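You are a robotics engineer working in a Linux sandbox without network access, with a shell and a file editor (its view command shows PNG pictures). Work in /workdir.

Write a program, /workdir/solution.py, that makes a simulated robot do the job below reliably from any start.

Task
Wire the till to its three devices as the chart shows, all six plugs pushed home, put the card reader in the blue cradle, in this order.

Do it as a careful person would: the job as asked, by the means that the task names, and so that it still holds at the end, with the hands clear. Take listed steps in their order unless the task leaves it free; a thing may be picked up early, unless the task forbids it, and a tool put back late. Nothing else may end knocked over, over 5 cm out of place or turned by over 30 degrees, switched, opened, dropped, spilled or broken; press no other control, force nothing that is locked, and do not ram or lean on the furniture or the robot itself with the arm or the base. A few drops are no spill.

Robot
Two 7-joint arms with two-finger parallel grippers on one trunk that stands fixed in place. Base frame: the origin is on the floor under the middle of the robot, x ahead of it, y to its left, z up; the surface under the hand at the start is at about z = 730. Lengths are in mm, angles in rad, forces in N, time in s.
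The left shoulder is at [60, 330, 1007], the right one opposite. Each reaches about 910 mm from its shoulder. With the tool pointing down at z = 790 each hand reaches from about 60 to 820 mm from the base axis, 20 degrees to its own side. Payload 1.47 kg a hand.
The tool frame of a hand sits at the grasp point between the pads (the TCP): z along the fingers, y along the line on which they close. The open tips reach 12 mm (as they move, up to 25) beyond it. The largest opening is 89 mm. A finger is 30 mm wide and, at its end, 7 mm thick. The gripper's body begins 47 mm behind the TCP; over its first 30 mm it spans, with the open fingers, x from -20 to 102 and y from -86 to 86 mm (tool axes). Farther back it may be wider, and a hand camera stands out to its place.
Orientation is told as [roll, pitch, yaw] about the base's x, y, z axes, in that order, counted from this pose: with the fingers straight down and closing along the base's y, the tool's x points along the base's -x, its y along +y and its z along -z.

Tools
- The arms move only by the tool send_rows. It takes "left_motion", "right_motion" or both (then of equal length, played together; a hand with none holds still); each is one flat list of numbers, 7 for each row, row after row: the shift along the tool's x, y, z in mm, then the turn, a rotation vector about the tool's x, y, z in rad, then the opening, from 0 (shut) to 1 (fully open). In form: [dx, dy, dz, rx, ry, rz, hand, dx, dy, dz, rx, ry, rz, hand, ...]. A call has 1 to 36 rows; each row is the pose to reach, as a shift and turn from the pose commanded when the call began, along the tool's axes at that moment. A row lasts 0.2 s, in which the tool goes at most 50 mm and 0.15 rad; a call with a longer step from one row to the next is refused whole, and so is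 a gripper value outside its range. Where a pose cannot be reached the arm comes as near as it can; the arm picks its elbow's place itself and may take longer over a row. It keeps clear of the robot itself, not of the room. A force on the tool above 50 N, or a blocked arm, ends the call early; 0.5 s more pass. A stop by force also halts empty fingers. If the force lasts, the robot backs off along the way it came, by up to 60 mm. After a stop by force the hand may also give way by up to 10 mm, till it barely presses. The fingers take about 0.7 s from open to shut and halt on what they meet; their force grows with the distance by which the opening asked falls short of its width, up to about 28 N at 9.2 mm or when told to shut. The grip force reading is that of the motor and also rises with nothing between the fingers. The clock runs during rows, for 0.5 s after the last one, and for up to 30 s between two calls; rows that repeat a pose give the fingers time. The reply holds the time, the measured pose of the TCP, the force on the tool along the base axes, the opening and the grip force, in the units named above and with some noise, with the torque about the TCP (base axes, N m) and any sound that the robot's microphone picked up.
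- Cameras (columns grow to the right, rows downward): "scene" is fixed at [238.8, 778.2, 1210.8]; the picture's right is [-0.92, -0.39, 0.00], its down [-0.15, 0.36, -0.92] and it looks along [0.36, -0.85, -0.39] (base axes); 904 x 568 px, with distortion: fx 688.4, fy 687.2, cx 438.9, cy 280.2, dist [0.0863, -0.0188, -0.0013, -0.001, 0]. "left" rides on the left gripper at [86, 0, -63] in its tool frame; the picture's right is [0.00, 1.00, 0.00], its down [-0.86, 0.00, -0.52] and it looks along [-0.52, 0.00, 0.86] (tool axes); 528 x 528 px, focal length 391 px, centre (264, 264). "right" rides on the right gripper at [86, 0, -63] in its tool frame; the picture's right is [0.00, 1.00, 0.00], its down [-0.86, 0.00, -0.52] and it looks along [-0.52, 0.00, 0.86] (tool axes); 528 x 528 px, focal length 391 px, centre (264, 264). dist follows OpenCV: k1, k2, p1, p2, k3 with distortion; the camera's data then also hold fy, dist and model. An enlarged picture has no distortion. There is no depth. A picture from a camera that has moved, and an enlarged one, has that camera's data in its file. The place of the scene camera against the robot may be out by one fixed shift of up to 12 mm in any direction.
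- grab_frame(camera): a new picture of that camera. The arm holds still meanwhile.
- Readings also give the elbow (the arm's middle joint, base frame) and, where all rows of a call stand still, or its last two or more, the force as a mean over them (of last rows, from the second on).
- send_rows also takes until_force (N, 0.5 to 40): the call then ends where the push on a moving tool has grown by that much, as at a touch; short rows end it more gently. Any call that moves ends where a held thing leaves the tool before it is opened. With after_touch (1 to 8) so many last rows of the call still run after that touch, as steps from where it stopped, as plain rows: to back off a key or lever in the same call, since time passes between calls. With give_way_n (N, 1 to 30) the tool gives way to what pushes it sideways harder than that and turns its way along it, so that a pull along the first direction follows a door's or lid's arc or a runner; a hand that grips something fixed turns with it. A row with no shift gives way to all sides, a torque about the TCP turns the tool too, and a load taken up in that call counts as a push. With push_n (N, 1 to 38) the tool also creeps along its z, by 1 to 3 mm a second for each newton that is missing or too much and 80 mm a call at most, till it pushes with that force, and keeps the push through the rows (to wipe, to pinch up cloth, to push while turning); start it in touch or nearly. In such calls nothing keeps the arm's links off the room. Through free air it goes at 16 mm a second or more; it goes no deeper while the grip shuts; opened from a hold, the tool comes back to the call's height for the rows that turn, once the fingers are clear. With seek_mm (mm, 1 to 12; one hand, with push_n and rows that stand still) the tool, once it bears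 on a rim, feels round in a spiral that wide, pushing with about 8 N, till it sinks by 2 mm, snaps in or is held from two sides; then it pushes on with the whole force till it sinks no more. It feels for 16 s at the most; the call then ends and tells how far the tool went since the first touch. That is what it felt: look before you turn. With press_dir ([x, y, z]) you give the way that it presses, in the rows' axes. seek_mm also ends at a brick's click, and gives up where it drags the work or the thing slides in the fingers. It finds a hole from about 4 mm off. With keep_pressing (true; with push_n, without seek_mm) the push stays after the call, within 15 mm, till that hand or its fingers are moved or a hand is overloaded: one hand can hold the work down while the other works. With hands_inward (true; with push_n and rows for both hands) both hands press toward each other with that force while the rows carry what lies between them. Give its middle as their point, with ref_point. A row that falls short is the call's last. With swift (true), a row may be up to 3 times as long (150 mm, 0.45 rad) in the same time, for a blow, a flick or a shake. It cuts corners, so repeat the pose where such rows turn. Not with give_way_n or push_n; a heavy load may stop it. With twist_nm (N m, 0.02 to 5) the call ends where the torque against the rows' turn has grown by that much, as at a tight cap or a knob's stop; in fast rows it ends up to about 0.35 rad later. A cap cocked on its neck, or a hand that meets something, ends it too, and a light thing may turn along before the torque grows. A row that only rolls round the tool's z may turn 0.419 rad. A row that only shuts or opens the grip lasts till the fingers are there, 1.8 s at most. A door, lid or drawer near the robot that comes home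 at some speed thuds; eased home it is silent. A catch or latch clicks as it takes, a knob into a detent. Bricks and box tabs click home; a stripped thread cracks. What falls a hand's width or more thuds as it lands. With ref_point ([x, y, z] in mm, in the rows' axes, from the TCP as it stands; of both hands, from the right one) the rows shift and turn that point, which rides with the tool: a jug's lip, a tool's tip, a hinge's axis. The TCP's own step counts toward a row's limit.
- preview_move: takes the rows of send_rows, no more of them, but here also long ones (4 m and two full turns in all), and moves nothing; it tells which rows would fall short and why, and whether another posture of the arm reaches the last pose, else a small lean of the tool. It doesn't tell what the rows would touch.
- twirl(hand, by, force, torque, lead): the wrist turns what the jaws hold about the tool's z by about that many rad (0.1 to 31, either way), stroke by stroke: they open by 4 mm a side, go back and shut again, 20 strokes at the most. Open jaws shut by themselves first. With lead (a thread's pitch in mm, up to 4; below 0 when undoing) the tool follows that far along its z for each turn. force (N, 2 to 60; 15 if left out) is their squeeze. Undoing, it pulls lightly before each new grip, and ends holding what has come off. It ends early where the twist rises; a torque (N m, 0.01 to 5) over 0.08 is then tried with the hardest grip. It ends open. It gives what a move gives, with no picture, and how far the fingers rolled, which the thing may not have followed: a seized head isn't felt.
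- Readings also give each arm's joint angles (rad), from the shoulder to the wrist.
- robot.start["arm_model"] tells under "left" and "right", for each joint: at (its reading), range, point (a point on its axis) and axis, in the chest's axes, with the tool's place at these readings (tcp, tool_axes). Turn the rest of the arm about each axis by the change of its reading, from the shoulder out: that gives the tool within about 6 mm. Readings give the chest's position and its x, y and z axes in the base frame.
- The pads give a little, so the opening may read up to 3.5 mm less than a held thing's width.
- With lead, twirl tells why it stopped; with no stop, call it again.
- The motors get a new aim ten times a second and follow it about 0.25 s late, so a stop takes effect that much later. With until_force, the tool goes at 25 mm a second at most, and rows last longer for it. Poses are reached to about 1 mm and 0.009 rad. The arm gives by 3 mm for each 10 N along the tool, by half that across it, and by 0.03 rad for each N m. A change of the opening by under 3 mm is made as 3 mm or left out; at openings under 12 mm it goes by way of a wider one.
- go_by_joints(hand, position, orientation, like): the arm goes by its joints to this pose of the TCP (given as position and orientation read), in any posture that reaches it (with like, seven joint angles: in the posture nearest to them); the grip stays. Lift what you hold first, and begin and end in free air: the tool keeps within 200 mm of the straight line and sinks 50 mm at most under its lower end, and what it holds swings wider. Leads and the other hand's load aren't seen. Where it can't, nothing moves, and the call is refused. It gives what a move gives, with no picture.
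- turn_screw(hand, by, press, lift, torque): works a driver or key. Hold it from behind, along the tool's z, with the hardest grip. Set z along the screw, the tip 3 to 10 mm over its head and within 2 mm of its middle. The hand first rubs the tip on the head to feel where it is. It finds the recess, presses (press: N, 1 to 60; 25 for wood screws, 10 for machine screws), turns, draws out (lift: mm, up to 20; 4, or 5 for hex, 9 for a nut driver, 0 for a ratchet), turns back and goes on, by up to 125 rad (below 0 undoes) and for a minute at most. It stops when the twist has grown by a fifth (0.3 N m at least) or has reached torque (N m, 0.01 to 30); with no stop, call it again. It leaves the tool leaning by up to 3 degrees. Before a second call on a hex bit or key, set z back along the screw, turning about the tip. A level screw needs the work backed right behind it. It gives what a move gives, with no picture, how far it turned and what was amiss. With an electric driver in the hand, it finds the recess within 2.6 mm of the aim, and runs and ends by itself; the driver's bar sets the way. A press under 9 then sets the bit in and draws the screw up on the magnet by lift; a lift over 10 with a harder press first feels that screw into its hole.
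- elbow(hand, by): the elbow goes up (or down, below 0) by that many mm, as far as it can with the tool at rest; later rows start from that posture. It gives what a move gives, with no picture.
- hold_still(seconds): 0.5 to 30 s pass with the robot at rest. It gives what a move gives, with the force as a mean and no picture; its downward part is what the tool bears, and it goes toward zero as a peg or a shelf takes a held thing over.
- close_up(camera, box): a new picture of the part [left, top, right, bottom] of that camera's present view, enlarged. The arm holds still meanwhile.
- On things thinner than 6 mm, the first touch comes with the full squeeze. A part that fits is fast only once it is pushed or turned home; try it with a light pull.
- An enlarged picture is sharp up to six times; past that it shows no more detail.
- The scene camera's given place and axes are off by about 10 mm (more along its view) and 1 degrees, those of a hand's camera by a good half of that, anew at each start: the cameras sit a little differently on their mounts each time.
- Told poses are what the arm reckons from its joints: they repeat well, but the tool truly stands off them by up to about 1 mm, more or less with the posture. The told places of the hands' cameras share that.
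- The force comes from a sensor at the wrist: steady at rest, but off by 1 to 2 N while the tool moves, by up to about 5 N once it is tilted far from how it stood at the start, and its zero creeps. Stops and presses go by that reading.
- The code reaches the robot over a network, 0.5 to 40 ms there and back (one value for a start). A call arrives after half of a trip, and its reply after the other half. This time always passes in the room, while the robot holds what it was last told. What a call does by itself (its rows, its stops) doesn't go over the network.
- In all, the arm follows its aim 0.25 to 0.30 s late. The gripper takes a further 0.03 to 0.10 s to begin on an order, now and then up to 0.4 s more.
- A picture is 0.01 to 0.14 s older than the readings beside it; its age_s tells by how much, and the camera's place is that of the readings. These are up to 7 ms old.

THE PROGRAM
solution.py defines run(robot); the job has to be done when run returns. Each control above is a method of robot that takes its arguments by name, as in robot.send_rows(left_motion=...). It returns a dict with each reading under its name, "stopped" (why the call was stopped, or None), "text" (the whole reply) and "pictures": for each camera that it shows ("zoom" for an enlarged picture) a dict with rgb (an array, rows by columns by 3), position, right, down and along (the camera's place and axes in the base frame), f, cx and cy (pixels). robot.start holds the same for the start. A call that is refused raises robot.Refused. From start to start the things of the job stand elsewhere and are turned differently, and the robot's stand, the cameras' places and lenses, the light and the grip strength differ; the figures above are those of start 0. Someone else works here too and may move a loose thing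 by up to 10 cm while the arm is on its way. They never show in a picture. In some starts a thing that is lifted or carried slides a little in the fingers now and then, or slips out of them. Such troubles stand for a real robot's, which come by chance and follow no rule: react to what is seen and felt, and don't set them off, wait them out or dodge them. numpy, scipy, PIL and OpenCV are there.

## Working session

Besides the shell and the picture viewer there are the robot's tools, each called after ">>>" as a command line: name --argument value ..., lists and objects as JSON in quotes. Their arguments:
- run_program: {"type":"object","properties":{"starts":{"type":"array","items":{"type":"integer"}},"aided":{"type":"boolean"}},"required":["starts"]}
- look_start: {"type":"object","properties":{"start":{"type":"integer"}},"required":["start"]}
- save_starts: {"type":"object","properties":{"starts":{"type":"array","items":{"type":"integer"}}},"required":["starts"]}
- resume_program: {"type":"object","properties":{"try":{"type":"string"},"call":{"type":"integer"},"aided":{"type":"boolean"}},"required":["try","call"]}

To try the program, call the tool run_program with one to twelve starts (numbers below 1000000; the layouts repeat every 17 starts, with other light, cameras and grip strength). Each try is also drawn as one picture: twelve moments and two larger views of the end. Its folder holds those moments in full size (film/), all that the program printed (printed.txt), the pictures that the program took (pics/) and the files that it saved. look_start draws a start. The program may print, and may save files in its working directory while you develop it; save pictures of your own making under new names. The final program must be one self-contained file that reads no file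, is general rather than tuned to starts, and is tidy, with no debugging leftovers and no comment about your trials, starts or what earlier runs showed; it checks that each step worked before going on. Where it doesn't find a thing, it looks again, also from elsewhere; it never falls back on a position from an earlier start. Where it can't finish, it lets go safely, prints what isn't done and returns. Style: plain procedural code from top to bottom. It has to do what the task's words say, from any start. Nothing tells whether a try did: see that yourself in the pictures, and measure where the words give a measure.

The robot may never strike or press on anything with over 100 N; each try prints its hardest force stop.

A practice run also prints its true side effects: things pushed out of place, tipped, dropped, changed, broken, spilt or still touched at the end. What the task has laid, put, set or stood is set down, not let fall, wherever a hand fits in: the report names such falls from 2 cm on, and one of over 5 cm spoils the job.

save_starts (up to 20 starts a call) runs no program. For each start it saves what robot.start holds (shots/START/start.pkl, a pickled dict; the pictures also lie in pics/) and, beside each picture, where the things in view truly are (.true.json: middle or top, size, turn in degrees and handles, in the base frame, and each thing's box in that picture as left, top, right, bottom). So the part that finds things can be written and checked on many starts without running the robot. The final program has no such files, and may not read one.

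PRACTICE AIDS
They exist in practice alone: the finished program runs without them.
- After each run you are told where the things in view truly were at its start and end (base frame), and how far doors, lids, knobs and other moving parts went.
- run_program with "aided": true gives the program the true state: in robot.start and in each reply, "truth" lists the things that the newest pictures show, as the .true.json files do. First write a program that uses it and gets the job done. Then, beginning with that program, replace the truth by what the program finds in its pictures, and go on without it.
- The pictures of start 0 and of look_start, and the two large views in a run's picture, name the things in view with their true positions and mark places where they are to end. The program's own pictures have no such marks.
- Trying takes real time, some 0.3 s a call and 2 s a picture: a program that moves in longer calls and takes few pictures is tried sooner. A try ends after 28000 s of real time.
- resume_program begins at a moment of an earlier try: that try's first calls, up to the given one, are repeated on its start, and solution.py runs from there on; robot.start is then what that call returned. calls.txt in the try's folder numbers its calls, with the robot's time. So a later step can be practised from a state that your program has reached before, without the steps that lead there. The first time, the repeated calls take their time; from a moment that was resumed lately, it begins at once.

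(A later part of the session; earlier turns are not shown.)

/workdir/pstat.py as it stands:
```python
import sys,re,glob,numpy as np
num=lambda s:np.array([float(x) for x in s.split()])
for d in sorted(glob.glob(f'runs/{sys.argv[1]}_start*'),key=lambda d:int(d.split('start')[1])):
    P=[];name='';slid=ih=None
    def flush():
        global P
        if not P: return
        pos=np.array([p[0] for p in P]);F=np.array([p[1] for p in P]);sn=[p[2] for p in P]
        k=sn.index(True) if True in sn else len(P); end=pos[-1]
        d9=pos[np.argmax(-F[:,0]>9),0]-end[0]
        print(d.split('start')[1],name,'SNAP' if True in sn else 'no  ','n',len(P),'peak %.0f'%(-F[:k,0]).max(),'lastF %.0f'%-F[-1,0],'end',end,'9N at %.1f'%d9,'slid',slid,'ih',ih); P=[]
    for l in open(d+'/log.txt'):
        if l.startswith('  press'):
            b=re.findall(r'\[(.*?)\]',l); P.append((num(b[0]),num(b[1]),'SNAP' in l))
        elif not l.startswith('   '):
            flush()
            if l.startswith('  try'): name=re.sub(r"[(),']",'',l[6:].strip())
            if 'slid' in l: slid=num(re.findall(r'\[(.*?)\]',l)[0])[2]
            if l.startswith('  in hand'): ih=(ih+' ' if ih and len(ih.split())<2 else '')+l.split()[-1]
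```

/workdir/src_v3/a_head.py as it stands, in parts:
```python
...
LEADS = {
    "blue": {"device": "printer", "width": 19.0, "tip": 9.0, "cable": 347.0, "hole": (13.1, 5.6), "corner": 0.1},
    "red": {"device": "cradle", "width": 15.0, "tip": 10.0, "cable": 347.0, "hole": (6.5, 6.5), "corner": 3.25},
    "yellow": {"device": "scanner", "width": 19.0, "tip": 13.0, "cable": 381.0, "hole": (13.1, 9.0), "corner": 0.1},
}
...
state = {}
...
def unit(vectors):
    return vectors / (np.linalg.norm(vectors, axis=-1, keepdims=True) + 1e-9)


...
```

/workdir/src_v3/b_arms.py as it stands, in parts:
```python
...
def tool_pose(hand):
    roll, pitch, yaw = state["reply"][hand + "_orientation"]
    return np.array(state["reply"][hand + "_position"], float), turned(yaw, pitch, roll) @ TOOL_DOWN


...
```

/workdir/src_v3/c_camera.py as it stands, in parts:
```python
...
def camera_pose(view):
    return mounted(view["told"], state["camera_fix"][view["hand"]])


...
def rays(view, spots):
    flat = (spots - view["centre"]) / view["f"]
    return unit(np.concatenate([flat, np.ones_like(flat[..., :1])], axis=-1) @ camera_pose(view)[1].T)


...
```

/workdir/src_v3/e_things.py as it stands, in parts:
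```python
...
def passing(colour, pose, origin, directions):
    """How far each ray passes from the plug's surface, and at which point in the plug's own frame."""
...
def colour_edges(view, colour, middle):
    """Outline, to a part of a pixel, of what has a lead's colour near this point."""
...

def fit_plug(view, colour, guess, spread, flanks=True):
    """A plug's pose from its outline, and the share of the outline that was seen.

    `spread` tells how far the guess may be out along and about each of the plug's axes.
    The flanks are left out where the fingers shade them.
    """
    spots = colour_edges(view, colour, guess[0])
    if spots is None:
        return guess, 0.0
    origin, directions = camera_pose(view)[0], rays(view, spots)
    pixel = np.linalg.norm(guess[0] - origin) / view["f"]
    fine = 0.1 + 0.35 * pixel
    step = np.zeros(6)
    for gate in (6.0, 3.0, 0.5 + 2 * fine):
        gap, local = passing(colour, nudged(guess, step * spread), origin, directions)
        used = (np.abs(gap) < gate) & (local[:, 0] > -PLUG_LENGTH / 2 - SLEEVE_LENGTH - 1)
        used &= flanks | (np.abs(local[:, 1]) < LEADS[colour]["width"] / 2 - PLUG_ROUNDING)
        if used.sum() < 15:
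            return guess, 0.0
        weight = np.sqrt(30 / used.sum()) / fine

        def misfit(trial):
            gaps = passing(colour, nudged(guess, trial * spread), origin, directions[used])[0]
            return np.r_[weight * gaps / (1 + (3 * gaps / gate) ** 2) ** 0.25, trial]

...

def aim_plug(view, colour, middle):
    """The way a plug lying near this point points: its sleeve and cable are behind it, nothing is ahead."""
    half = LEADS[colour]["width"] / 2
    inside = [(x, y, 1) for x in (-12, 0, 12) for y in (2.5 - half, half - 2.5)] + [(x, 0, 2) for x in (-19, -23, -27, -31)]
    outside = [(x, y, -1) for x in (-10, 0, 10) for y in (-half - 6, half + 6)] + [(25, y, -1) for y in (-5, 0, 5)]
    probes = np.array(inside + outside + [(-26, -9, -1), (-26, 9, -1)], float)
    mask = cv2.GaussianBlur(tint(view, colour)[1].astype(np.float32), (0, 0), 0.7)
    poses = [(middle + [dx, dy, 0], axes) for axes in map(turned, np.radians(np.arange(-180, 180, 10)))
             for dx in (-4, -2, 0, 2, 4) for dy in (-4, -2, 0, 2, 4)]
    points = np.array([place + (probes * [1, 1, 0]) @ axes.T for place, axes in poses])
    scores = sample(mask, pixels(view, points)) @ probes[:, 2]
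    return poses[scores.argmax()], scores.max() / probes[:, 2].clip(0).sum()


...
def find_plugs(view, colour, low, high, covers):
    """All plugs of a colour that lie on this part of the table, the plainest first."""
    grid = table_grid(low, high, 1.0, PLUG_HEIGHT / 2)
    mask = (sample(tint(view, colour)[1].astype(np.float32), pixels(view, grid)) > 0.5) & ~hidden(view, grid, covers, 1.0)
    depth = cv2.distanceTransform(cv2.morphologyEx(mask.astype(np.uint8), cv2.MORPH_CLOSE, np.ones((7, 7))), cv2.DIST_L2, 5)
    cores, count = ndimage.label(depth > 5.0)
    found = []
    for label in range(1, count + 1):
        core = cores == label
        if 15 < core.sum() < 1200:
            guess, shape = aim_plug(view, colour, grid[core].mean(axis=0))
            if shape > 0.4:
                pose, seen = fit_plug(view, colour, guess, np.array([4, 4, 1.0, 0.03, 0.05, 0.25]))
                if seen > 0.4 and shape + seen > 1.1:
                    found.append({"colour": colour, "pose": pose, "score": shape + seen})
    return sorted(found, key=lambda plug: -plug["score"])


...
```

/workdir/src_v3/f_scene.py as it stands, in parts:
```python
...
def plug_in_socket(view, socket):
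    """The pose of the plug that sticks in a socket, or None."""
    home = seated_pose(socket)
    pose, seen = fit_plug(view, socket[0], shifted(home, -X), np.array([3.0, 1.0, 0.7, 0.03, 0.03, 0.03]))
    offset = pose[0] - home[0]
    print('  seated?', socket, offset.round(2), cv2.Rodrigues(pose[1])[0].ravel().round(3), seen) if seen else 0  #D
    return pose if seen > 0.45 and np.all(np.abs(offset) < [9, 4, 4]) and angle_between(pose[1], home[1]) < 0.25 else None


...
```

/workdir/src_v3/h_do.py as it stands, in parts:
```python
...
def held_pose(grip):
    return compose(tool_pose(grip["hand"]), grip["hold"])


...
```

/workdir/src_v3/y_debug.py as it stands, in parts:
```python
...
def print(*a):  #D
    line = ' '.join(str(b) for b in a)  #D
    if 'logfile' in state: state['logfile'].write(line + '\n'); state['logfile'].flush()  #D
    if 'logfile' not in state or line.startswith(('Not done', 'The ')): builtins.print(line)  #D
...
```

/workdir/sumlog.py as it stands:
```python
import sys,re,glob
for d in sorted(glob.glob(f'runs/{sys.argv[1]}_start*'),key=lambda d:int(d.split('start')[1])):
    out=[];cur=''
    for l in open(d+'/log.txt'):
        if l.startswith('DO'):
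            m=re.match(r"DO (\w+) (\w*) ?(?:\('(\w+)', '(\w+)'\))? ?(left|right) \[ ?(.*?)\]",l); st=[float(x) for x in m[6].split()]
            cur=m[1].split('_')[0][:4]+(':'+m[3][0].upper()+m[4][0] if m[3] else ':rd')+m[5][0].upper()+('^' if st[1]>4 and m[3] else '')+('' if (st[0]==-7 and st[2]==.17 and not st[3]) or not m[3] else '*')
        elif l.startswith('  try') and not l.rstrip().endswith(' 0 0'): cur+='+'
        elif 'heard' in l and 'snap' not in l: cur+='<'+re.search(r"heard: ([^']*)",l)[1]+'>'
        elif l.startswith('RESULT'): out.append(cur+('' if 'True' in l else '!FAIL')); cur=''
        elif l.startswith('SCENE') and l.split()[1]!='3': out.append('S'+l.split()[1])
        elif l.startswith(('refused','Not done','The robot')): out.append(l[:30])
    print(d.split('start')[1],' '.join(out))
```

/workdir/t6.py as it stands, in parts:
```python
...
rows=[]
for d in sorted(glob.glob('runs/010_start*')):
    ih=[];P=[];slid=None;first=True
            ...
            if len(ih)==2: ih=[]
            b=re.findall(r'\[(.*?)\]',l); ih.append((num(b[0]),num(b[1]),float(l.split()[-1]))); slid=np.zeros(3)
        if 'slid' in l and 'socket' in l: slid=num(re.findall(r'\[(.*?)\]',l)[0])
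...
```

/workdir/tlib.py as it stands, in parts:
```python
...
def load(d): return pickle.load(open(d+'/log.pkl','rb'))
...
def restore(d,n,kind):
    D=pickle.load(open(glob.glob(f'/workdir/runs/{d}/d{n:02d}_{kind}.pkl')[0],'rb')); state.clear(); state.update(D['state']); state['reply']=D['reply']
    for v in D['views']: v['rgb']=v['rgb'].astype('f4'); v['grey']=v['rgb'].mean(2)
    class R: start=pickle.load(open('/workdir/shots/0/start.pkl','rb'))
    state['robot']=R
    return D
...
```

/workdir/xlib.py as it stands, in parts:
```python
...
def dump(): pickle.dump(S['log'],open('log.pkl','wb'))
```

```bash
cd /workdir && python sumlog.py 010 && python pstat.py 010 | grep -E "^12 " | cut -c1-150; grep -n -E "^DO|try|press|in hand|socket slid|seated\?|RESULT|width" runs/010_start12/log.txt | awk '/DO insert_plug yellow/{c++} c>=1' | sed -n 1,150p | cut -c1-110
```

```text
0 shif:YsL shif:RtR shif:YtL^* inse:YtR inse:BtL inse:BpL inse:YsR inse:RcL shif:RtR*<pop>!FAIL shif:RtR^* pull:RtL* inse:YtL inse:RtL crad:rdR
1 shif:YsL inse:RtR inse:RcR inse:BpL shif:YsR pull:YtR* inse:YtR inse:YsR inse:BtR crad:rdR
2 shif:rdR shif:RtL pull:BpL* inse:YtR shif:RtL^*!FAIL shif:RcL inse:BpL inse:BtL inse:YsR* inse:RcL shif:RtR* inse:RtR crad:rdR
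3 shif:YsL^* inse:BpL inse:YtL pull:RtL* inse:RtR inse:RcR inse:BtL inse:YsR crad:rdR
5 shif:rdR shif:YsL shif:BtL inse:YtL inse:RtR inse:RcR inse:YsR inse:BpL inse:BtR crad:rdR
7 shif:rdR shif:YsL inse:RtL inse:RcR inse:YtL inse:YsR shif:BtL inse:BpL inse:BtR+ crad:rdR
9 shif:YsL shif:YtR inse:RcL inse:RtR inse:YtL inse:YsR inse:BtL!FAIL inse:BpL inse:BtL crad:rdR
12 shif:YtR shif:RcR shif:RtL shif:YsR inse:RcR!FAIL inse:RcL inse:YtR!FAIL inse:YtL^!FAIL inse:YtR^ inse:YsR inse:RtL inse:BpL inse:BtL crad:rdR
12 red cradle 0 0 SNAP n 23 peak 13 lastF 15 end [ 1.1 -0.4  0.3] 9N at -5.5 slid 1.65 ih 0.4 0.4
12 yellow till 0 0 no   n 34 peak 31 lastF 31 end [-0.1  0.1 -1.4] 9N at -1.8 slid 0.75 ih 0.45 0.7
12 yellow till 0 0 no   n 27 peak 31 lastF 31 end [ 2.5  1.7 -4.5] 9N at -3.9 slid 0.75 ih 0.45 0.7
12 yellow till 0 0 SNAP n 12 peak 20 lastF 19 end [ 4.5  0.9 -3.7] 9N at -1.4 slid 0.75 ih 0.45 0.7
12 yellow scanner 0 0 SNAP n 25 peak 14 lastF 15 end [ 1.8 -0.7 -0.8] 9N at -5.4 slid 0.96 ih 0.5 0.45
12 red till 0 0 SNAP n 21 peak 14 lastF 15 end [ 1.1 -0.3 -0.2] 9N at -4.8 slid 0.76 ih 0.55 0.55
12 blue printer 0 0 SNAP n 22 peak 14 lastF 15 end [ 1.9  0.1 -0.2] 9N at -6.6 slid 0.51 ih 0.5 0.5
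12 blue till 0 0 SNAP n 20 peak 15 lastF 15 end [ 2.1 -0.2 -0.6] 9N at -5.3 slid 0.69 ih 0.5 0.5
333:DO insert_plug yellow ('yellow', 'till') right [-7.    1.2   0.17  0.  ] [556. 193. 737.]  call 292
346:  width 19.2
350:  in hand [-0.74  0.36 -0.4 ] [-0.005  0.002 -0.019] 0.45
351:  in hand [ 3.87  0.7  -3.52] [-0.003 -0.085 -0.014] 0.7
356:  socket slid [-1.98 -0.02  0.75]
361:  try ('yellow', 'till') 0 0
364:  press [-14.1  -0.1   0.7] [-0.1  0.2 -0.2]  [0.006 0.001 0.002]
366:  press [-13.6   0.3   0.8] [ 0.1 -0.6 -0.3]  [ 0.006 -0.     0.003]
368:  press [-13.3   0.1   0.4] [ 0.2  0.3 -0.4]  [ 0.006 -0.     0.003]
370:  press [-11.5  -0.2   0.5] [0.2 0.1 0. ]  [ 0.006 -0.     0.003]
372:  press [-10.7   0.3   0.5] [ 0.  -0.3  0.1]  [ 0.006 -0.     0.003]
374:  press [-9.8  0.7  0.5] [ 0.3 -0.2 -0.3]  [ 0.006 -0.     0.003]
376:  press [-8.3  0.2  0.2] [ 0.1 -0.4 -0.2]  [ 0.006 -0.     0.003]
378:  press [-7.4  0.5  0.3] [ 0.  -0.3 -0.3]  [ 0.006 -0.     0.003]
380:  press [-7.4  0.6  0.3] [-1.4 -1.5  0.1]  [0.006 0.003 0.002]
382:  press [-6.7 -0.2 -1.4] [-0.7  0.2 -3. ]  [0.006 0.005 0.002]
384:  press [-6.1  0.  -1.2] [-2.9 -0.6 -3.4]  [0.004 0.005 0.001]
386:  press [-5.2 -0.  -1.4] [-3.6 -0.7 -2.2]  [0.006 0.006 0.002]
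388:  press [-4.9 -0.1 -1.4] [-5.  -1.2 -1.5]  [0.004 0.005 0.001]
390:  press [-4.   0.  -1.4] [-6.6 -1.8 -0.9]  [0.004 0.007 0.002]
392:  press [-3.8 -0.1 -1.4] [-7.9 -1.8 -0.6]  [0.004 0.01  0.003]
394:  press [-3.8 -0.1 -1.4] [-8.2 -1.9 -0.8]  [0.004 0.01  0.003]
396:  press [-1.9 -0.1 -1.6] [-7.5 -1.5 -1.2]  [0.004 0.008 0.003]
398:  press [-1.9 -0.  -1.5] [-9.7 -2.6  0. ]  [0.002 0.011 0.003]
400:  press [-1.8 -0.1 -1.5] [-10.2  -2.2  -0.1]  [0.002 0.011 0.005]
402:  press [-1.8 -0.  -1.5] [-12.3  -3.3   1.3]  [0.002 0.013 0.003]
404:  press [-1.4 -0.2 -1.4] [-14.5  -2.9   2. ]  [0.002 0.014 0.001]
406:  press [-1.3 -0.3 -1.4] [-15.1  -3.    1.9]  [0.002 0.016 0.   ]
408:  press [-1.1 -0.2 -1.4] [-17.3  -4.2   2.8]  [0.002 0.018 0.   ]
410:  press [-1.1 -0.2 -1.3] [-16.7  -2.8   1.2]  [0.002 0.02  0.002]
412:  press [-1.   0.  -1.3] [-18.9  -4.    2.6]  [0.002 0.021 0.   ]
414:  press [-0.8  0.1 -1.3] [-21.2  -4.6   3.7]  [0.002 0.023 0.002]
416:  press [-0.7  0.1 -1.3] [-21.4  -4.4   3.9]  [0.002 0.023 0.002]
418:  press [-0.3  0.1 -1.2] [-23.6  -4.6   4.3]  [0.002 0.024 0.002]
420:  press [-0.3  0.  -1.2] [-25.4  -4.4   3.8]  [0.    0.03  0.001]
422:  press [-0.3  0.1 -1.2] [-25.2  -3.6   3.5]  [0.001 0.03  0.003]
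424:  press [-0.2  0.  -1.2] [-27.7  -4.7   4.4]  [0.    0.031 0.003]
426:  press [-0.1  0.  -1.1] [-29.2  -4.5   3.7]  [0.    0.035 0.004]
428:  press [-0.1  0.1 -1.1] [-29.4  -3.6   3.6]  [0.001 0.035 0.005]
430:  press [-0.1  0.1 -1.4] [-31.3  -4.8   4.5]  [0.001 0.037 0.005]
439:RESULT False
449:  seated? ('red', 'cradle') [ 2.49 -0.2   0.04] [-0.014  0.009 -0.005] 0.95
450:  seated? ('yellow', 'till') [-4.91  2.7  -0.28] [ 0.051  0.025 -0.027] 0.9
453:  seated? ('yellow', 'till') [-4.96  1.94 -2.2 ] [ 0.01   0.037 -0.059] 0.95
458:DO insert_plug yellow ('yellow', 'till') left [-7.   17.7   0.17  0.  ] [634.  28. 753.]  call 374
469:  width 18.8
472:  press [-2.5  1.6 -4.8] [0.  0.  0.1]  [-0.002  0.002 -0.065]
474:  press [-2.5  1.8 -4.7] [-3.4  0.5  1.5]  [-0.002  0.007 -0.069]
476:  press [-2.5  1.8 -4.6] [-4.6  0.7  2. ]  [-0.002  0.009 -0.069]
478:  press [-2.1  2.  -4.8] [-7.   1.8  3.3]  [ 0.     0.011 -0.068]
480:  press [-2.   2.  -4.8] [-7.4  2.   3.6]  [ 0.     0.011 -0.068]
482:  press [-1.6  2.  -4.7] [-8.8  1.9  3.9]  [ 0.     0.013 -0.068]
484:  press [-1.4  2.1 -4.6] [-10.6   2.2   4.7]  [ 0.     0.014 -0.068]
486:  press [-1.3  2.1 -4.6] [-10.4   1.9   3.4]  [ 0.     0.016 -0.07 ]
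488:  press [-1.3  2.1 -4.6] [-12.    2.1   4.1]  [ 0.001  0.018 -0.07 ]
490:  press [-1.1  2.1 -4.5] [-13.7   2.2   4.7]  [ 0.003  0.02  -0.07 ]
492:  press [-0.7  2.  -4.5] [-15.2   2.9   4.6]  [ 0.004  0.023 -0.07 ]
494:  press [-0.6  2.  -4.5] [-17.3   3.2   5.4]  [ 0.004  0.025 -0.07 ]
496:  press [-0.5  2.  -4.5] [-18.8   3.4   6. ]  [ 0.005  0.027 -0.069]
498:  press [-0.5  2.  -4.5] [-18.    2.8   4.6]  [ 0.005  0.028 -0.069]
500:  press [-0.5  2.  -4.4] [-19.7   3.    5.2]  [ 0.005  0.03  -0.069]
502:  press [-0.1  2.  -4.4] [-20.4   3.    4.9]  [ 0.005  0.03  -0.069]
504:  press [ 0.1  1.9 -4.3] [-22.5   2.9   4.9]  [ 0.004  0.032 -0.07 ]
506:  press [ 0.2  1.9 -4.3] [-24.3   3.2   5.4]  [ 0.004  0.034 -0.07 ]
508:  press [ 0.3  1.9 -4.4] [-23.5   2.8   3.9]  [ 0.005  0.036 -0.069]
510:  press [ 0.4  1.9 -4.3] [-25.2   2.9   4.4]  [ 0.005  0.037 -0.069]
512:  press [ 0.5  1.9 -4.3] [-26.9   3.1   4.9]  [ 0.004  0.039 -0.07 ]
514:  press [ 0.6  1.9 -4.2] [-27.4   2.6   4.1]  [ 0.003  0.042 -0.07 ]
516:  press [ 1.2  1.6 -4.3] [-29.5   3.6   5.1]  [ 0.005  0.044 -0.069]
518:  press [ 1.4  1.7 -4.4] [-29.9   2.3   4. ]  [ 0.005  0.046 -0.07 ]
520:  press [ 1.5  1.7 -4.4] [-29.8   2.2   4. ]  [ 0.005  0.046 -0.07 ]
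522:  press [ 2.4  1.6 -4.5] [-30.9   2.7   4.1]  [ 0.004  0.049 -0.07 ]
524:  press [ 2.5  1.7 -4.5] [-31.2   1.8   3.4]  [ 0.004  0.051 -0.07 ]
533:RESULT False
543:  seated? ('red', 'cradle') [ 0.23  1.01 -0.23] [-0.017  0.01  -0.005] 0.95
544:  seated? ('yellow', 'till') [-2.97  2.89 -0.2 ] [ 0.049  0.027 -0.015] 0.95
549:  seated? ('yellow', 'till') [-0.41  1.49 -2.13] [-0.     0.038 -0.042] 1.0
554:DO insert_plug yellow ('yellow', 'till') right [-7.   17.7   0.17  0.  ] [639.  27. 753.]  call 441
567:  width 18.8
570:  press [ 3.1  1.  -4. ] [-2.1 -0.8  1. ]  [ 0.    -0.    -0.047]
572:  press [ 3.1  1.  -4. ] [-4.6 -2.   1.8]  [-0.002  0.002 -0.048]
574:  press [ 3.1  1.  -3.9] [-7.  -2.1  2.7]  [-0.002  0.003 -0.048]
576:  press [ 3.1  1.  -3.9] [-9.  -3.4  3.3]  [-0.002  0.007 -0.048]
578:  press [ 3.   1.  -3.9] [-8.4 -2.   2. ]  [-0.002  0.009 -0.047]
580:  press [ 3.1  1.  -3.9] [-10.7  -3.1   2.8]  [-0.003  0.01  -0.047]
582:  press [ 3.1  1.  -3.8] [-13.7  -3.8   3.9]  [-0.004  0.014 -0.046]
584:  press [ 3.1  1.  -3.8] [-16.2  -4.2   5. ]  [-0.003  0.017 -0.047]
586:  press [ 3.1  1.  -3.8] [-15.8  -4.2   5. ]  [-0.003  0.017 -0.047]
588:  press [ 3.2  0.9 -3.7] [-17.7  -3.9   4.6]  [-0.004  0.019 -0.045]
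590:  press [ 3.2  0.9 -3.7] [-19.7  -4.2   5.3]  [-0.003  0.021 -0.045]
592:  press [ 4.5  0.9 -3.7] [-19.4  -3.1   4.1] SNAP [-0.006  0.024 -0.041]
597:  seated? ('yellow', 'till') [ 2.46  1.04 -1.75] [-0.007  0.017 -0.038] 1.0
598:RESULT True
608:  seated? ('red', 'cradle') [ 2.57 -0.28  0.08] [-0.015  0.002 -0.003] 0.95
609:  seated? ('yellow', 'till') [ 0.3   2.05 -0.09] [ 0.051  0.025 -0.009] 0.95
615:DO insert_plug yellow ('yellow', 'scanner') right [-7.    1.2   0.17  0.  ] [556. -53. 738.]  call 487
630:  width 19.2
634:  in hand [-0.24  0.27 -0.91] [-0.006  0.031 -0.014] 0.5
635:  in hand [-1.56  0.4  -0.03] [-0.006  0.056 -0.01 ] 0.45
640:  socket slid [-2.51 -0.01  0.96]
645:  try ('yellow', 'scanner') 0 0
648:  press [-14.5   0.7  -1. ] [-0.3 -0.1 -0.2]  [-0.     0.005  0.002]
650:  press [-13.3  -0.   -1.2] [-0.3 -0.4  0.3]  [-0.     0.005  0.002]
652:  press [-12.3   0.8   0. ] [-0.1 -0.2  0.4]  [-0.     0.005  0.002]
654:  press [-11.1  -0.3  -0.4] [-0.2 -0.2  0.4]  [-0.     0.005  0.002]
656:  press [-10.5  -0.2  -0.7] [-1.1 -1.   0.5]  [-0.     0.005  0.   ]
658:  press [-10.3  -0.4  -0.9] [-2.6 -1.5  0.6]  [-0.002  0.006  0.   ]
660:  press [-9.4 -0.4 -0.8] [-2.4 -1.8  0.5]  [-0.002  0.006  0.   ]
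662:  press [-8.8 -0.4 -0.8] [-4.  -2.5  0.1]  [-0.002  0.01   0.   ]
664:  press [-8.1 -0.9 -1. ] [-5.  -1.8  1.2]  [-0.002  0.008  0.   ]
666:  press [-7.8 -0.9 -0.8] [-5.  -1.6  0.4]  [-0.002  0.01   0.002]
668:  press [-7.5 -0.9 -0.7] [-6.1 -2.1  0.8]  [-0.002  0.012  0.002]
670:  press [-7.3 -0.9 -0.8] [-6.6 -2.3  1.1]  [-0.002  0.013  0.002]
672:  press [-4.4 -0.8 -0.7] [-4.  -1.1 -0.4]  [-0.002  0.012  0.002]
674:  press [-4.2 -0.7 -0.8] [-6.3 -1.9  1.1]  [-0.002  0.013  0.002]
676:  press [-4.  -0.8 -0.8] [-7.2 -1.3  1.1]  [-0.002  0.013  0.002]
678:  press [-3.9 -0.7 -0.6] [-8.7 -2.1  2. ]  [-0.002  0.015  0.002]
680:  press [-3.6 -0.7 -0.6] [-10.1  -1.3   2.5]  [-0.002  0.015  0.003]
682:  press [-2.9 -0.8 -0.8] [-11.9  -1.4   3.4]  [-0.002  0.017  0.004]
684:  press [-2.7 -0.8 -0.8] [-12.7  -1.9   3.7]  [-0.002  0.017  0.004]
686:  press [-2.6 -0.8 -0.4] [-14.1  -1.5   3. ]  [-0.002  0.02   0.003]
688:  press [ 1.3 -0.7 -0.9] [-8.6 -1.3  0.4] SNAP [-0.     0.017  0.003]
690:  press [ 1.6 -0.7 -0.9] [-9.9 -1.1  1. ] SNAP [-0.     0.017  0.003]
692:  press [ 1.7 -0.7 -0.8] [-12.5  -1.6   2.2] SNAP [-0.002  0.019  0.002]
694:  press [ 1.7 -0.8 -0.8] [-12.8  -0.8   2.5] SNAP [-0.002  0.019  0.003]
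696:  press [ 1.8 -0.7 -0.8] [-15.2  -1.2   3.5] SNAP [-0.002  0.02   0.002]
701:  seated? ('yellow', 'scanner') [ 2.78  0.18 -1.83] [-0.011 -0.009  0.013] 1.0
702:RESULT True
712:  seated? ('red', 'cradle') [ 2.51 -0.05  0.03] [-0.016  0.007 -0.004] 0.95
713:  seated? ('yellow', 'till') [ 0.11  1.85 -0.17] [0.055 0.024 0.004] 0.95
714:  seated? ('yellow', 'scanner') [ 0.15  0.66 -0.37] [-0.009  0.007  0.   ] 1.0
720:DO insert_plug red ('red', 'till') left [-7.    1.2   0.17  0.  ] [558.  73. 738.]  call 556
733:  width 15.2
737:  in hand [-0.13  0.02 -0.43] [ 0.     0.015 -0.002] 0.55
738:  in hand [ 0.55  0.03 -0.88] [ 0.     0.008 -0.001] 0.55
743:  socket slid [-1.71  0.02  0.76]
748:  try ('red', 'till') 0 0
751:  press [-12.    1.1   0.7] [0. 0. 0.]  [0.    0.004 0.003]
753:  press [-10.8   0.2   0.4] [ 0.1  0.  -0.1]  [0.    0.004 0.003]
755:  press [-9.9  0.7  0.5] [0.1 0.  0. ]  [0.    0.003 0.003]
757:  press [-8.6  0.   0.4] [-0.3 -0.1 -0.5]  [0.    0.003 0.003]
759:  press [-8.5 -0.4 -0. ] [-1.3 -1.1 -0.4]  [0.    0.006 0.001]
761:  press [-7.5 -0.4 -0.3] [-2.5 -1.5  0.2]  [-0.002  0.006  0.001]
763:  press [-7.  -0.5 -0.3] [-3.4 -1.4  0.4]  [-0.002  0.006  0.001]
765:  press [-6.6 -0.4 -0.4] [-4.  -1.1  0.8]  [0.    0.006 0.001]
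767:  press [-5.8 -0.5 -0.5] [-3.3 -1.1  0.8]  [-0.004  0.004 -0.   ]
769:  press [-5.7 -0.5 -0.4] [-6.4  0.   0.9]  [-0.003  0.006 -0.   ]
771:  press [-5.3 -0.5 -0.3] [-5.5 -0.3  0.1]  [-0.003  0.006 -0.   ]
773:  press [-4.5 -0.2 -0.2] [-7.9  0.1  1.6]  [-0.003  0.006 -0.   ]
775:  press [-4.4 -0.2 -0.2] [-8.5  0.3  1.7]  [-0.003  0.008 -0.   ]
```

```bash
cd /workdir && grep -n -E "saved.*hand|in hand" runs/010_start12/log.txt | head -12; grep -n -E "saved.*hand|in hand" runs/010_start9/log.txt | head -14; cat mont.py
```

```text
209:  in hand [ 0.7   0.45 -0.61] [-0.004  0.013 -0.022] 0.3
210:  in hand [ 2.33  0.69 -1.65] [-0.001 -0.01  -0.016] 0.4
214:  saved d06_hand real 456
253:  in hand [-0.33  0.04 -0.36] [ 0.     0.009 -0.002] 0.4
254:  in hand [-0.    0.05 -0.58] [ 0.     0.006 -0.001] 0.4
258:  saved d08_hand real 529
350:  in hand [-0.74  0.36 -0.4 ] [-0.005  0.002 -0.019] 0.45
351:  in hand [ 3.87  0.7  -3.52] [-0.003 -0.085 -0.014] 0.7
355:  saved d10_hand real 698
634:  in hand [-0.24  0.27 -0.91] [-0.006  0.031 -0.014] 0.5
635:  in hand [-1.56  0.4  -0.03] [-0.006  0.056 -0.01 ] 0.45
639:  saved d14_hand real 1276
129:  in hand [ 0.33  0.13 -1.3 ] [ 0.001  0.034 -0.008] 0.35
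130:  in hand [ 2.72  0.18 -2.9 ] [ 0.001  0.009 -0.004] 0.4
134:  saved d04_hand real 288
226:  in hand [ 1.02 -0.21 -0.55] [0.002 0.013 0.011] 0.55
227:  in hand [ 2.42 -0.29 -1.49] [ 0.003 -0.005  0.007] 0.5
231:  saved d06_hand real 401
324:  in hand [-0.18  0.19 -1.52] [-0.001  0.055 -0.01 ] 0.5
325:  in hand [ 5.28  0.23 -5.4 ] [ 0.    -0.026 -0.004] 0.8
329:  saved d08_hand real 507
410:  in hand [-5.81  0.09  0.82] [ 0.    -0.056 -0.006] 0.95
411:  in hand [-4.58  0.13 -0.22] [ 0.002 -0.088 -0.002] 0.95
415:  saved d09_hand real 577
531:  in hand [ 0.13 -0.07 -1.  ] [0.003 0.022 0.003] 0.65
532:  in hand [ 3.84 -0.1  -3.59] [ 0.003 -0.04   0.001] 0.8
import sys,glob,cv2,numpy as np
d,kind=sys.argv[1],sys.argv[2]
fs=sorted(glob.glob(f'runs/{d}/d*_{kind}.jpg'))
if len(sys.argv)>3: fs=[f for f in fs if int(f.split('/d')[-1][:2]) in map(int,sys.argv[3].split(','))]
ims=[]
for f in fs:
    im=cv2.imread(f)
    if kind=='scene': im=im[60:,60:]; im=cv2.resize(im,None,fx=0.72,fy=0.72,interpolation=cv2.INTER_AREA)
    else: im=cv2.resize(im,(400,400),interpolation=cv2.INTER_AREA)
    cv2.putText(im,f.split('/')[-1][:3],(5,20),0,0.7,(255,255,255),2); ims.append(im)
n=2 if kind=='scene' else 4
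while len(ims)%n: ims.append(ims[0]*0)
cv2.imwrite('m.jpg',np.vstack([np.hstack(ims[i:i+n]) for i in range(0,len(ims),n)]))
```

```bash
cd /workdir && cat > t7.py <<'EOF'
from tlib import *
ims=[]
for d,n in (('010_start12',10),('010_start9',8),('010_start9',9),('010_start12',14),('010_start9',4),('010_start12',6)):
    D=restore(d,n,'hand'); v=D['views'][0]; c=D['colour']; g=D['grip']
    im=(255*(v['rgb']/255)**.75).astype('u1').copy()
    pose=held_pose(g); sp=colour_edges(v,c,pose[0])
    for p in sp: cv2.circle(im,tuple(np.round(p).astype(int)),1,(255,0,255),-1)
    ims.append(im[::-1,::-1] if 0 else im)
cv2.imwrite('m.jpg',np.vstack([np.hstack(ims[:3]),np.hstack(ims[3:])])[:,:,::-1])
EOF
python t7.py
```

```text
(no output)
```

View /workdir/m.jpg

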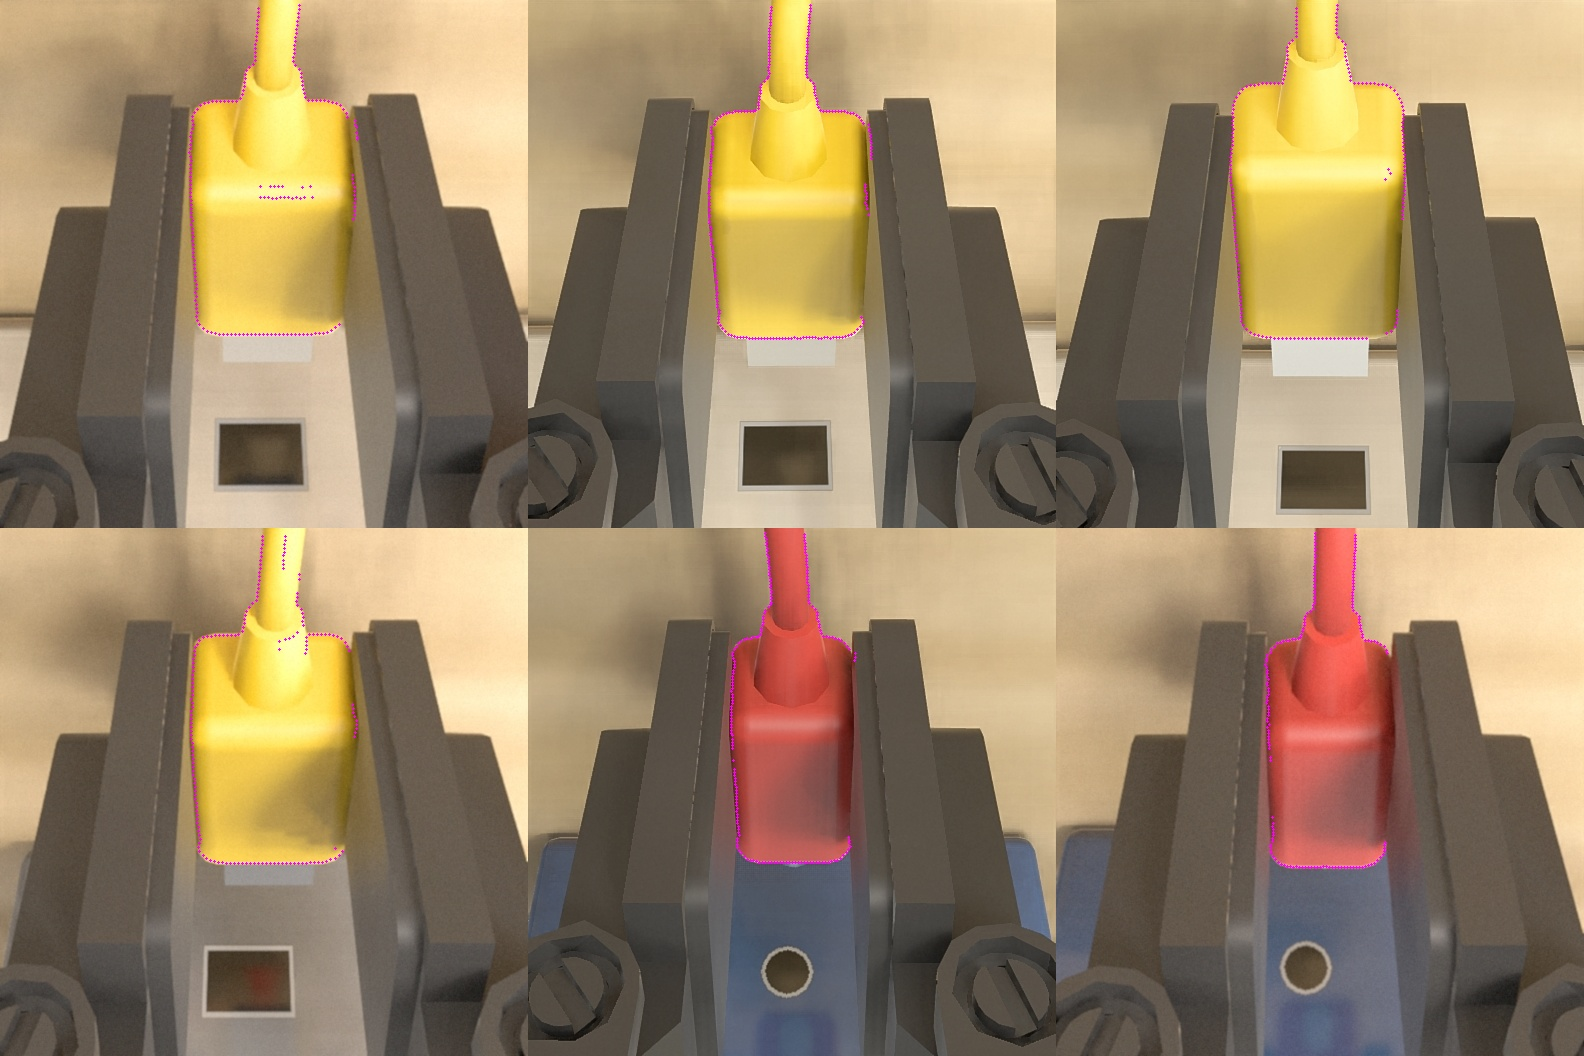

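```bash
cd /workdir && cat > t8.py <<'EOF'
from tlib import *
import re
np.set_printoptions(precision=3,suppress=True,linewidth=200)
num=lambda s:np.array([float(x) for x in s.split()])
data=[]
for d in sorted(glob.glob('runs/010_start*')):
    ih=[];count=0
    for l in open(d+'/log.txt'):
        if l.startswith('DO'): count=0; low=' 1.2 ' in l
        if l.startswith('  in hand'):
            b=re.findall(r'\[(.*?)\]',l); ih.append((num(b[0]),num(b[1]),float(l.split()[-1])))
        if 'saved' in l and 'hand' in l:
            count+=1; n=int(l.split()[1][1:3]); t,lo=ih[-2:]; used=lo if lo[2]>t[2]+.12 else t
            if count==1 and low and used[2]>.3:
                D=restore(d.split('/')[1],n,'hand'); v=D['views'][0]; pose=held_pose(D['grip'])
                exp=(pose[0]-used[0],pose[1]@cv2.Rodrigues(used[1])[0].T)
                sp=colour_edges(v,D['colour'],exp[0])
                data.append(dict(run=d,n=n,c=D['colour'],exp=exp,o=camera_pose(v)[0],dirs=rays(v,sp),tool=tool_pose(D['grip']['hand']),truth=[t for t in state['truth'] if t['name']==D['colour']+' plug']))
pickle.dump(data,open('inhand.pkl','wb')); print(len(data)); print(data[0]['truth'])
import matplotlib; matplotlib.use('agg'); import matplotlib.pyplot as plt
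f,ax=plt.subplots(1,3,figsize=(16,8))
for a,c in zip(ax,LEADS):
    for D in data:
        if D['c']==c:
            s=unit(D['exp'][0]-D['o']); u=unit(np.cross(s,D['exp'][1][:,1])); w=np.cross(u,s); dist=np.linalg.norm(D['exp'][0]-D['o'])
            q=D['dirs']/(D['dirs']@s)[:,None]*dist; a.plot(q@w,q@u,'.',ms=1)
    D=[D for D in data if D['c']==c][0]; s=unit(D['exp'][0]-D['o']); u=unit(np.cross(s,D['exp'][1][:,1])); w=np.cross(u,s); dist=np.linalg.norm(D['exp'][0]-D['o'])
    A,B=np.meshgrid(np.arange(-14,14,.2),np.arange(-30,16,.2)); g=passing(c,D['exp'],D['o'],unit(s*dist+A.reshape(-1,1)*w+B.reshape(-1,1)*u))[0].reshape(A.shape)
    a.contour(A,B,g,[0],colors='k',linewidths=.8); a.set_aspect('equal'); a.set_ylim(-26,16); a.set_xlim(-13,13); a.grid()
plt.tight_layout(); plt.savefig('m.jpg')
EOF
python t8.py
```

```text
49
[{'name': 'yellow plug', 'centre': [601.0, -25.0, 751.0], 'size': [19.0, 15.0, 53.0], 'yaw': -90.0, 'tilt': 90, 'foot_top_z': [744.0, 759.0]}, {'name': 'yellow plug', 'centre': [469.0, -160.0, 738.0], 'size': [19.0, 15.0, 53.0], 'yaw': -107.0, 'tilt': 89, 'foot_top_z': [730.0, 746.0]}]Traceback (most recent call last):
  File "/workdir/t8.py", line 20, in <module>
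    import matplotlib; matplotlib.use('agg'); import matplotlib.pyplot as plt
    ^^^^^^^^^^^^^^^^^
ModuleNotFoundError: No module named 'matplotlib'
```

```bash
cd /workdir && cat > t9.py <<'EOF'
from tlib import *
np.set_printoptions(precision=3,suppress=True,linewidth=200)
data=pickle.load(open('inhand.pkl','rb'))
ims=[];S=20
def frame(D):
    s=unit(D['exp'][0]-D['o']); u=unit(np.cross(s,D['exp'][1][:,1])); return s,u,np.cross(u,s),np.linalg.norm(D['exp'][0]-D['o'])
for c in LEADS:
    im=np.full((44*S,26*S,3),255,'u1')
    for k,D in enumerate(data):
        if D['c']==c:
            s,u,w,dist=frame(D); q=D['dirs']/(D['dirs']@s)[:,None]*dist; a,b=q@w,q@u
            top=np.percentile(b[np.abs(a)<4],97); b=b-top+12.4
            col=tuple(int(x) for x in np.random.randint(0,220,3))
            for x,y in zip(a,b): cv2.circle(im,(int((x+13)*S),int((16-y)*S)),1,col,-1)
    D=[D for D in data if D['c']==c][0]; s,u,w,dist=frame(D); print(c,dist,s)
    A,B=np.meshgrid(np.arange(-13,13,.1),np.arange(-28,16,.1)); g=passing(c,D['exp'],D['o'],unit(s*dist+A.reshape(-1,1)*w+B.reshape(-1,1)*u))[0].reshape(A.shape)
    top=B[g<0].max(); print(top)
    for x,y in zip(A[np.abs(g)<.04],B[np.abs(g)<.04]-top+12.4): cv2.circle(im,(int((x+13)*S),int((16-y)*S)),1,(0,0,255),-1)
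    ims.append(im)
cv2.imwrite('m.jpg',np.hstack(ims))
EOF
python t9.py
```

```text
blue 119.39357753152134 [ 0.845  0.007 -0.534]
12.400000000000574
red 117.57432497917307 [ 0.837  0.022 -0.546]
12.600000000000577
yellow 129.76250275223808 [ 0.837 -0.026 -0.547]
12.600000000000577
```

View /workdir/m.jpg

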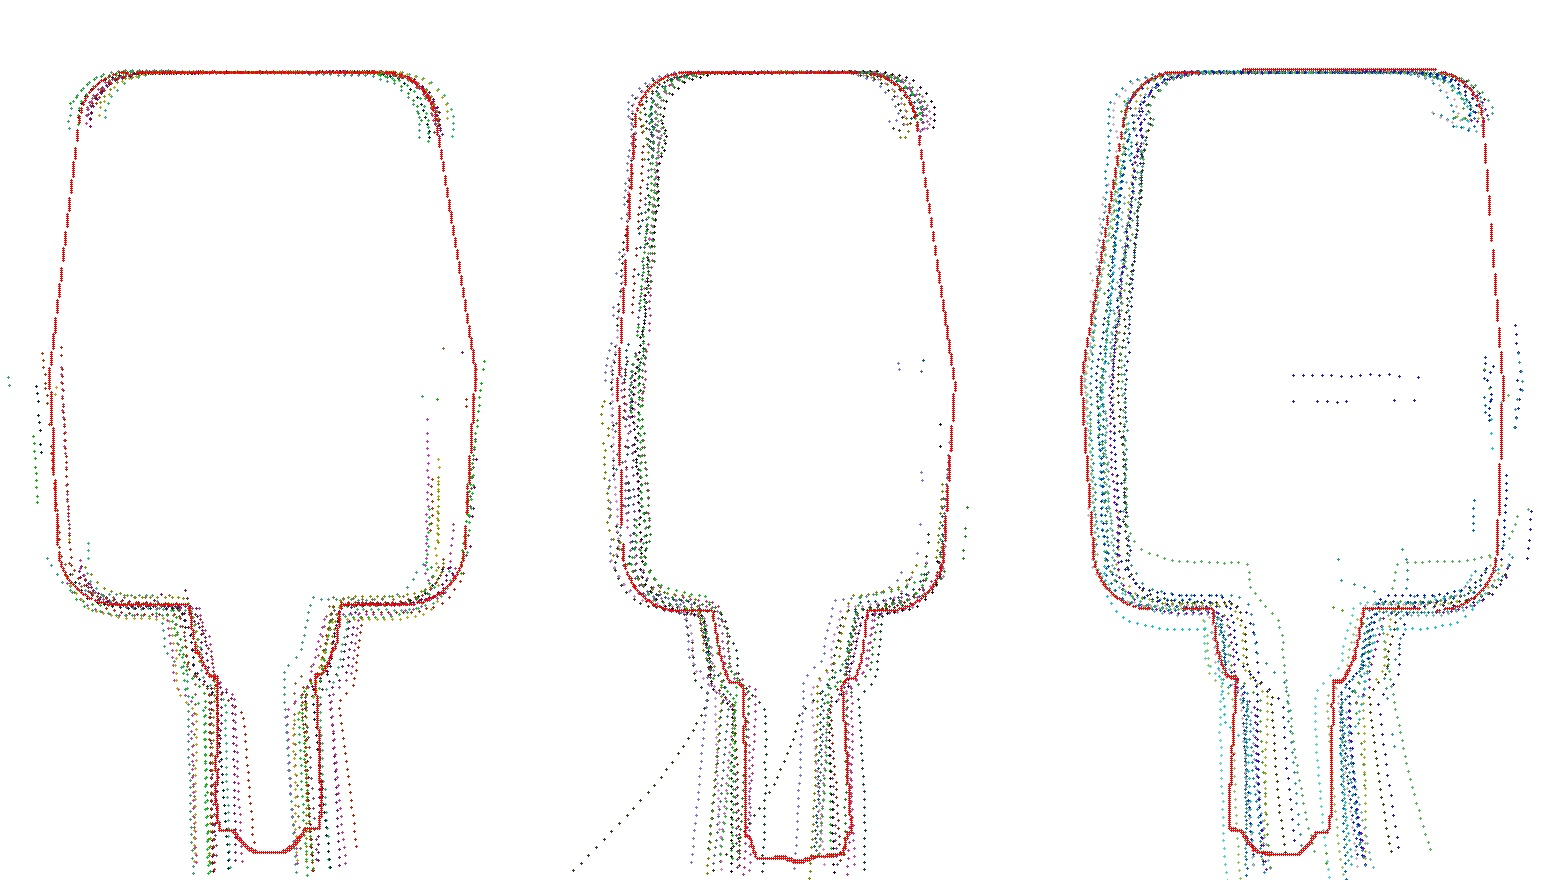

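```bash
cd /workdir && python - <<'EOF'
import re
p='src/e_things.py'; s=open(p).read()
a=s.index('def fit_plug'); b=s.index('def aim_plug')
f=s[a:b].replace('step * spread','spread @ step').replace('trial * spread','spread @ trial')
f=f.replace("`spread` tells how far the guess may be out along and about each of the plug's axes.","The columns of `spread` are the shifts and turns, in the plug's axes, by which the guess may be out.")
s=s[:a]+f+s[b:]
s=s.replace("fit_plug(view, colour, guess, np.array([4, 4, 1.0, 0.03, 0.05, 0.25]))","fit_plug(view, colour, guess, np.diag([4, 4, 1.0, 0.03, 0.05, 0.25]))")
open(p,'w').write(s)
p='src/f_scene.py'; s=open(p).read()
s=s.replace("np.array([3.0, 1.0, 0.7, 0.03, 0.03, 0.03])","np.diag([3.0, 1.0, 0.7, 0.03, 0.03, 0.03])")
open(p,'w').write(s)
EOF
cat > t10.py <<'EOF'
from tlib import *
import tlib
np.set_printoptions(precision=3,suppress=True,linewidth=200)
data=pickle.load(open('inhand.pkl','rb'))
for rounding in (2.8,3.3):
    tlib.PLUG_ROUNDING=rounding; out={}
    for E in data:
        D=restore(E['run'].split('/')[1],E['n'],'hand'); v=D['views'][0]; e=E['exp']
        sight=unit((e[0]-camera_pose(v)[0])@e[1]); sp=np.diag([0,.3,0,.01,.2,.01]); sp[:3,0]=5*np.cross(sight,Y); sp[:3,2]=.2*sight
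        p,seen=fit_plug(v,E['c'],e,sp,flanks=False); rv=cv2.Rodrigues(e[1].T@p[1])[0].ravel()
        out.setdefault(E['c'],[]).append(np.r_[p[0]-e[0],rv,seen])
        if abs(rv[1])>.04 or seen<.3: print(E['run'],E['n'],E['c'],out[E['c']][-1],[t['tilt'] for t in E['truth']])
    for c in out: print(rounding,c,np.median(out[c],0),np.std(out[c],0),np.min(out[c],0)[-1])
EOF
python t10.py
```

```text
runs/010_start12 14 yellow [-0.462  0.353 -0.731 -0.003  0.041 -0.007  0.5  ] [88, 89]
runs/010_start3 14 yellow [-0.585 -0.175 -0.902  0.001 -0.046  0.003  0.55 ] [90, 95]
runs/010_start9 4 red [-0.383  0.196 -0.614  0.     0.06  -0.005  0.4  ] [90, 90]
runs/010_start9 8 yellow [-0.712  0.278 -1.097 -0.001  0.07  -0.006  0.5  ] [90, 90]
runs/010_start9 14 blue [-0.371  0.138 -0.588  0.002  0.064 -0.005  0.45 ] [90, 90]
runs/010_start9 16 blue [-0.553 -0.017 -0.886 -0.001  0.05  -0.001  0.6  ] [91, 90]
2.8 yellow [-0.359  0.18  -0.608 -0.002  0.024 -0.002  0.5  ] [0.216 0.326 0.364 0.004 0.023 0.007 0.087] 0.45
2.8 blue [-0.058  0.035 -0.104  0.001  0.018 -0.001  0.5  ] [0.224 0.284 0.338 0.004 0.017 0.008 0.053] 0.45
2.8 red [-0.25   0.107 -0.386  0.001  0.009 -0.002  0.45 ] [0.167 0.317 0.243 0.001 0.015 0.008 0.08 ] 0.4
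runs/010_start3 14 yellow [-0.622 -0.182 -0.93   0.001 -0.072  0.003  0.6  ] [90, 95]
runs/010_start9 8 yellow [-0.732  0.281 -1.173 -0.001  0.044 -0.007  0.6  ] [90, 90]
3.3 yellow [-0.395  0.176 -0.62  -0.001 -0.    -0.001  0.6  ] [0.224 0.347 0.372 0.004 0.023 0.007 0.097] 0.4
3.3 blue [-0.073  0.06  -0.119  0.001 -0.003 -0.002  0.5  ] [0.227 0.295 0.338 0.004 0.017 0.008 0.061] 0.45
3.3 red [-0.237  0.125 -0.365  0.    -0.008 -0.002  0.45 ] [0.159 0.334 0.256 0.002 0.014 0.007 0.11 ] 0.4
```

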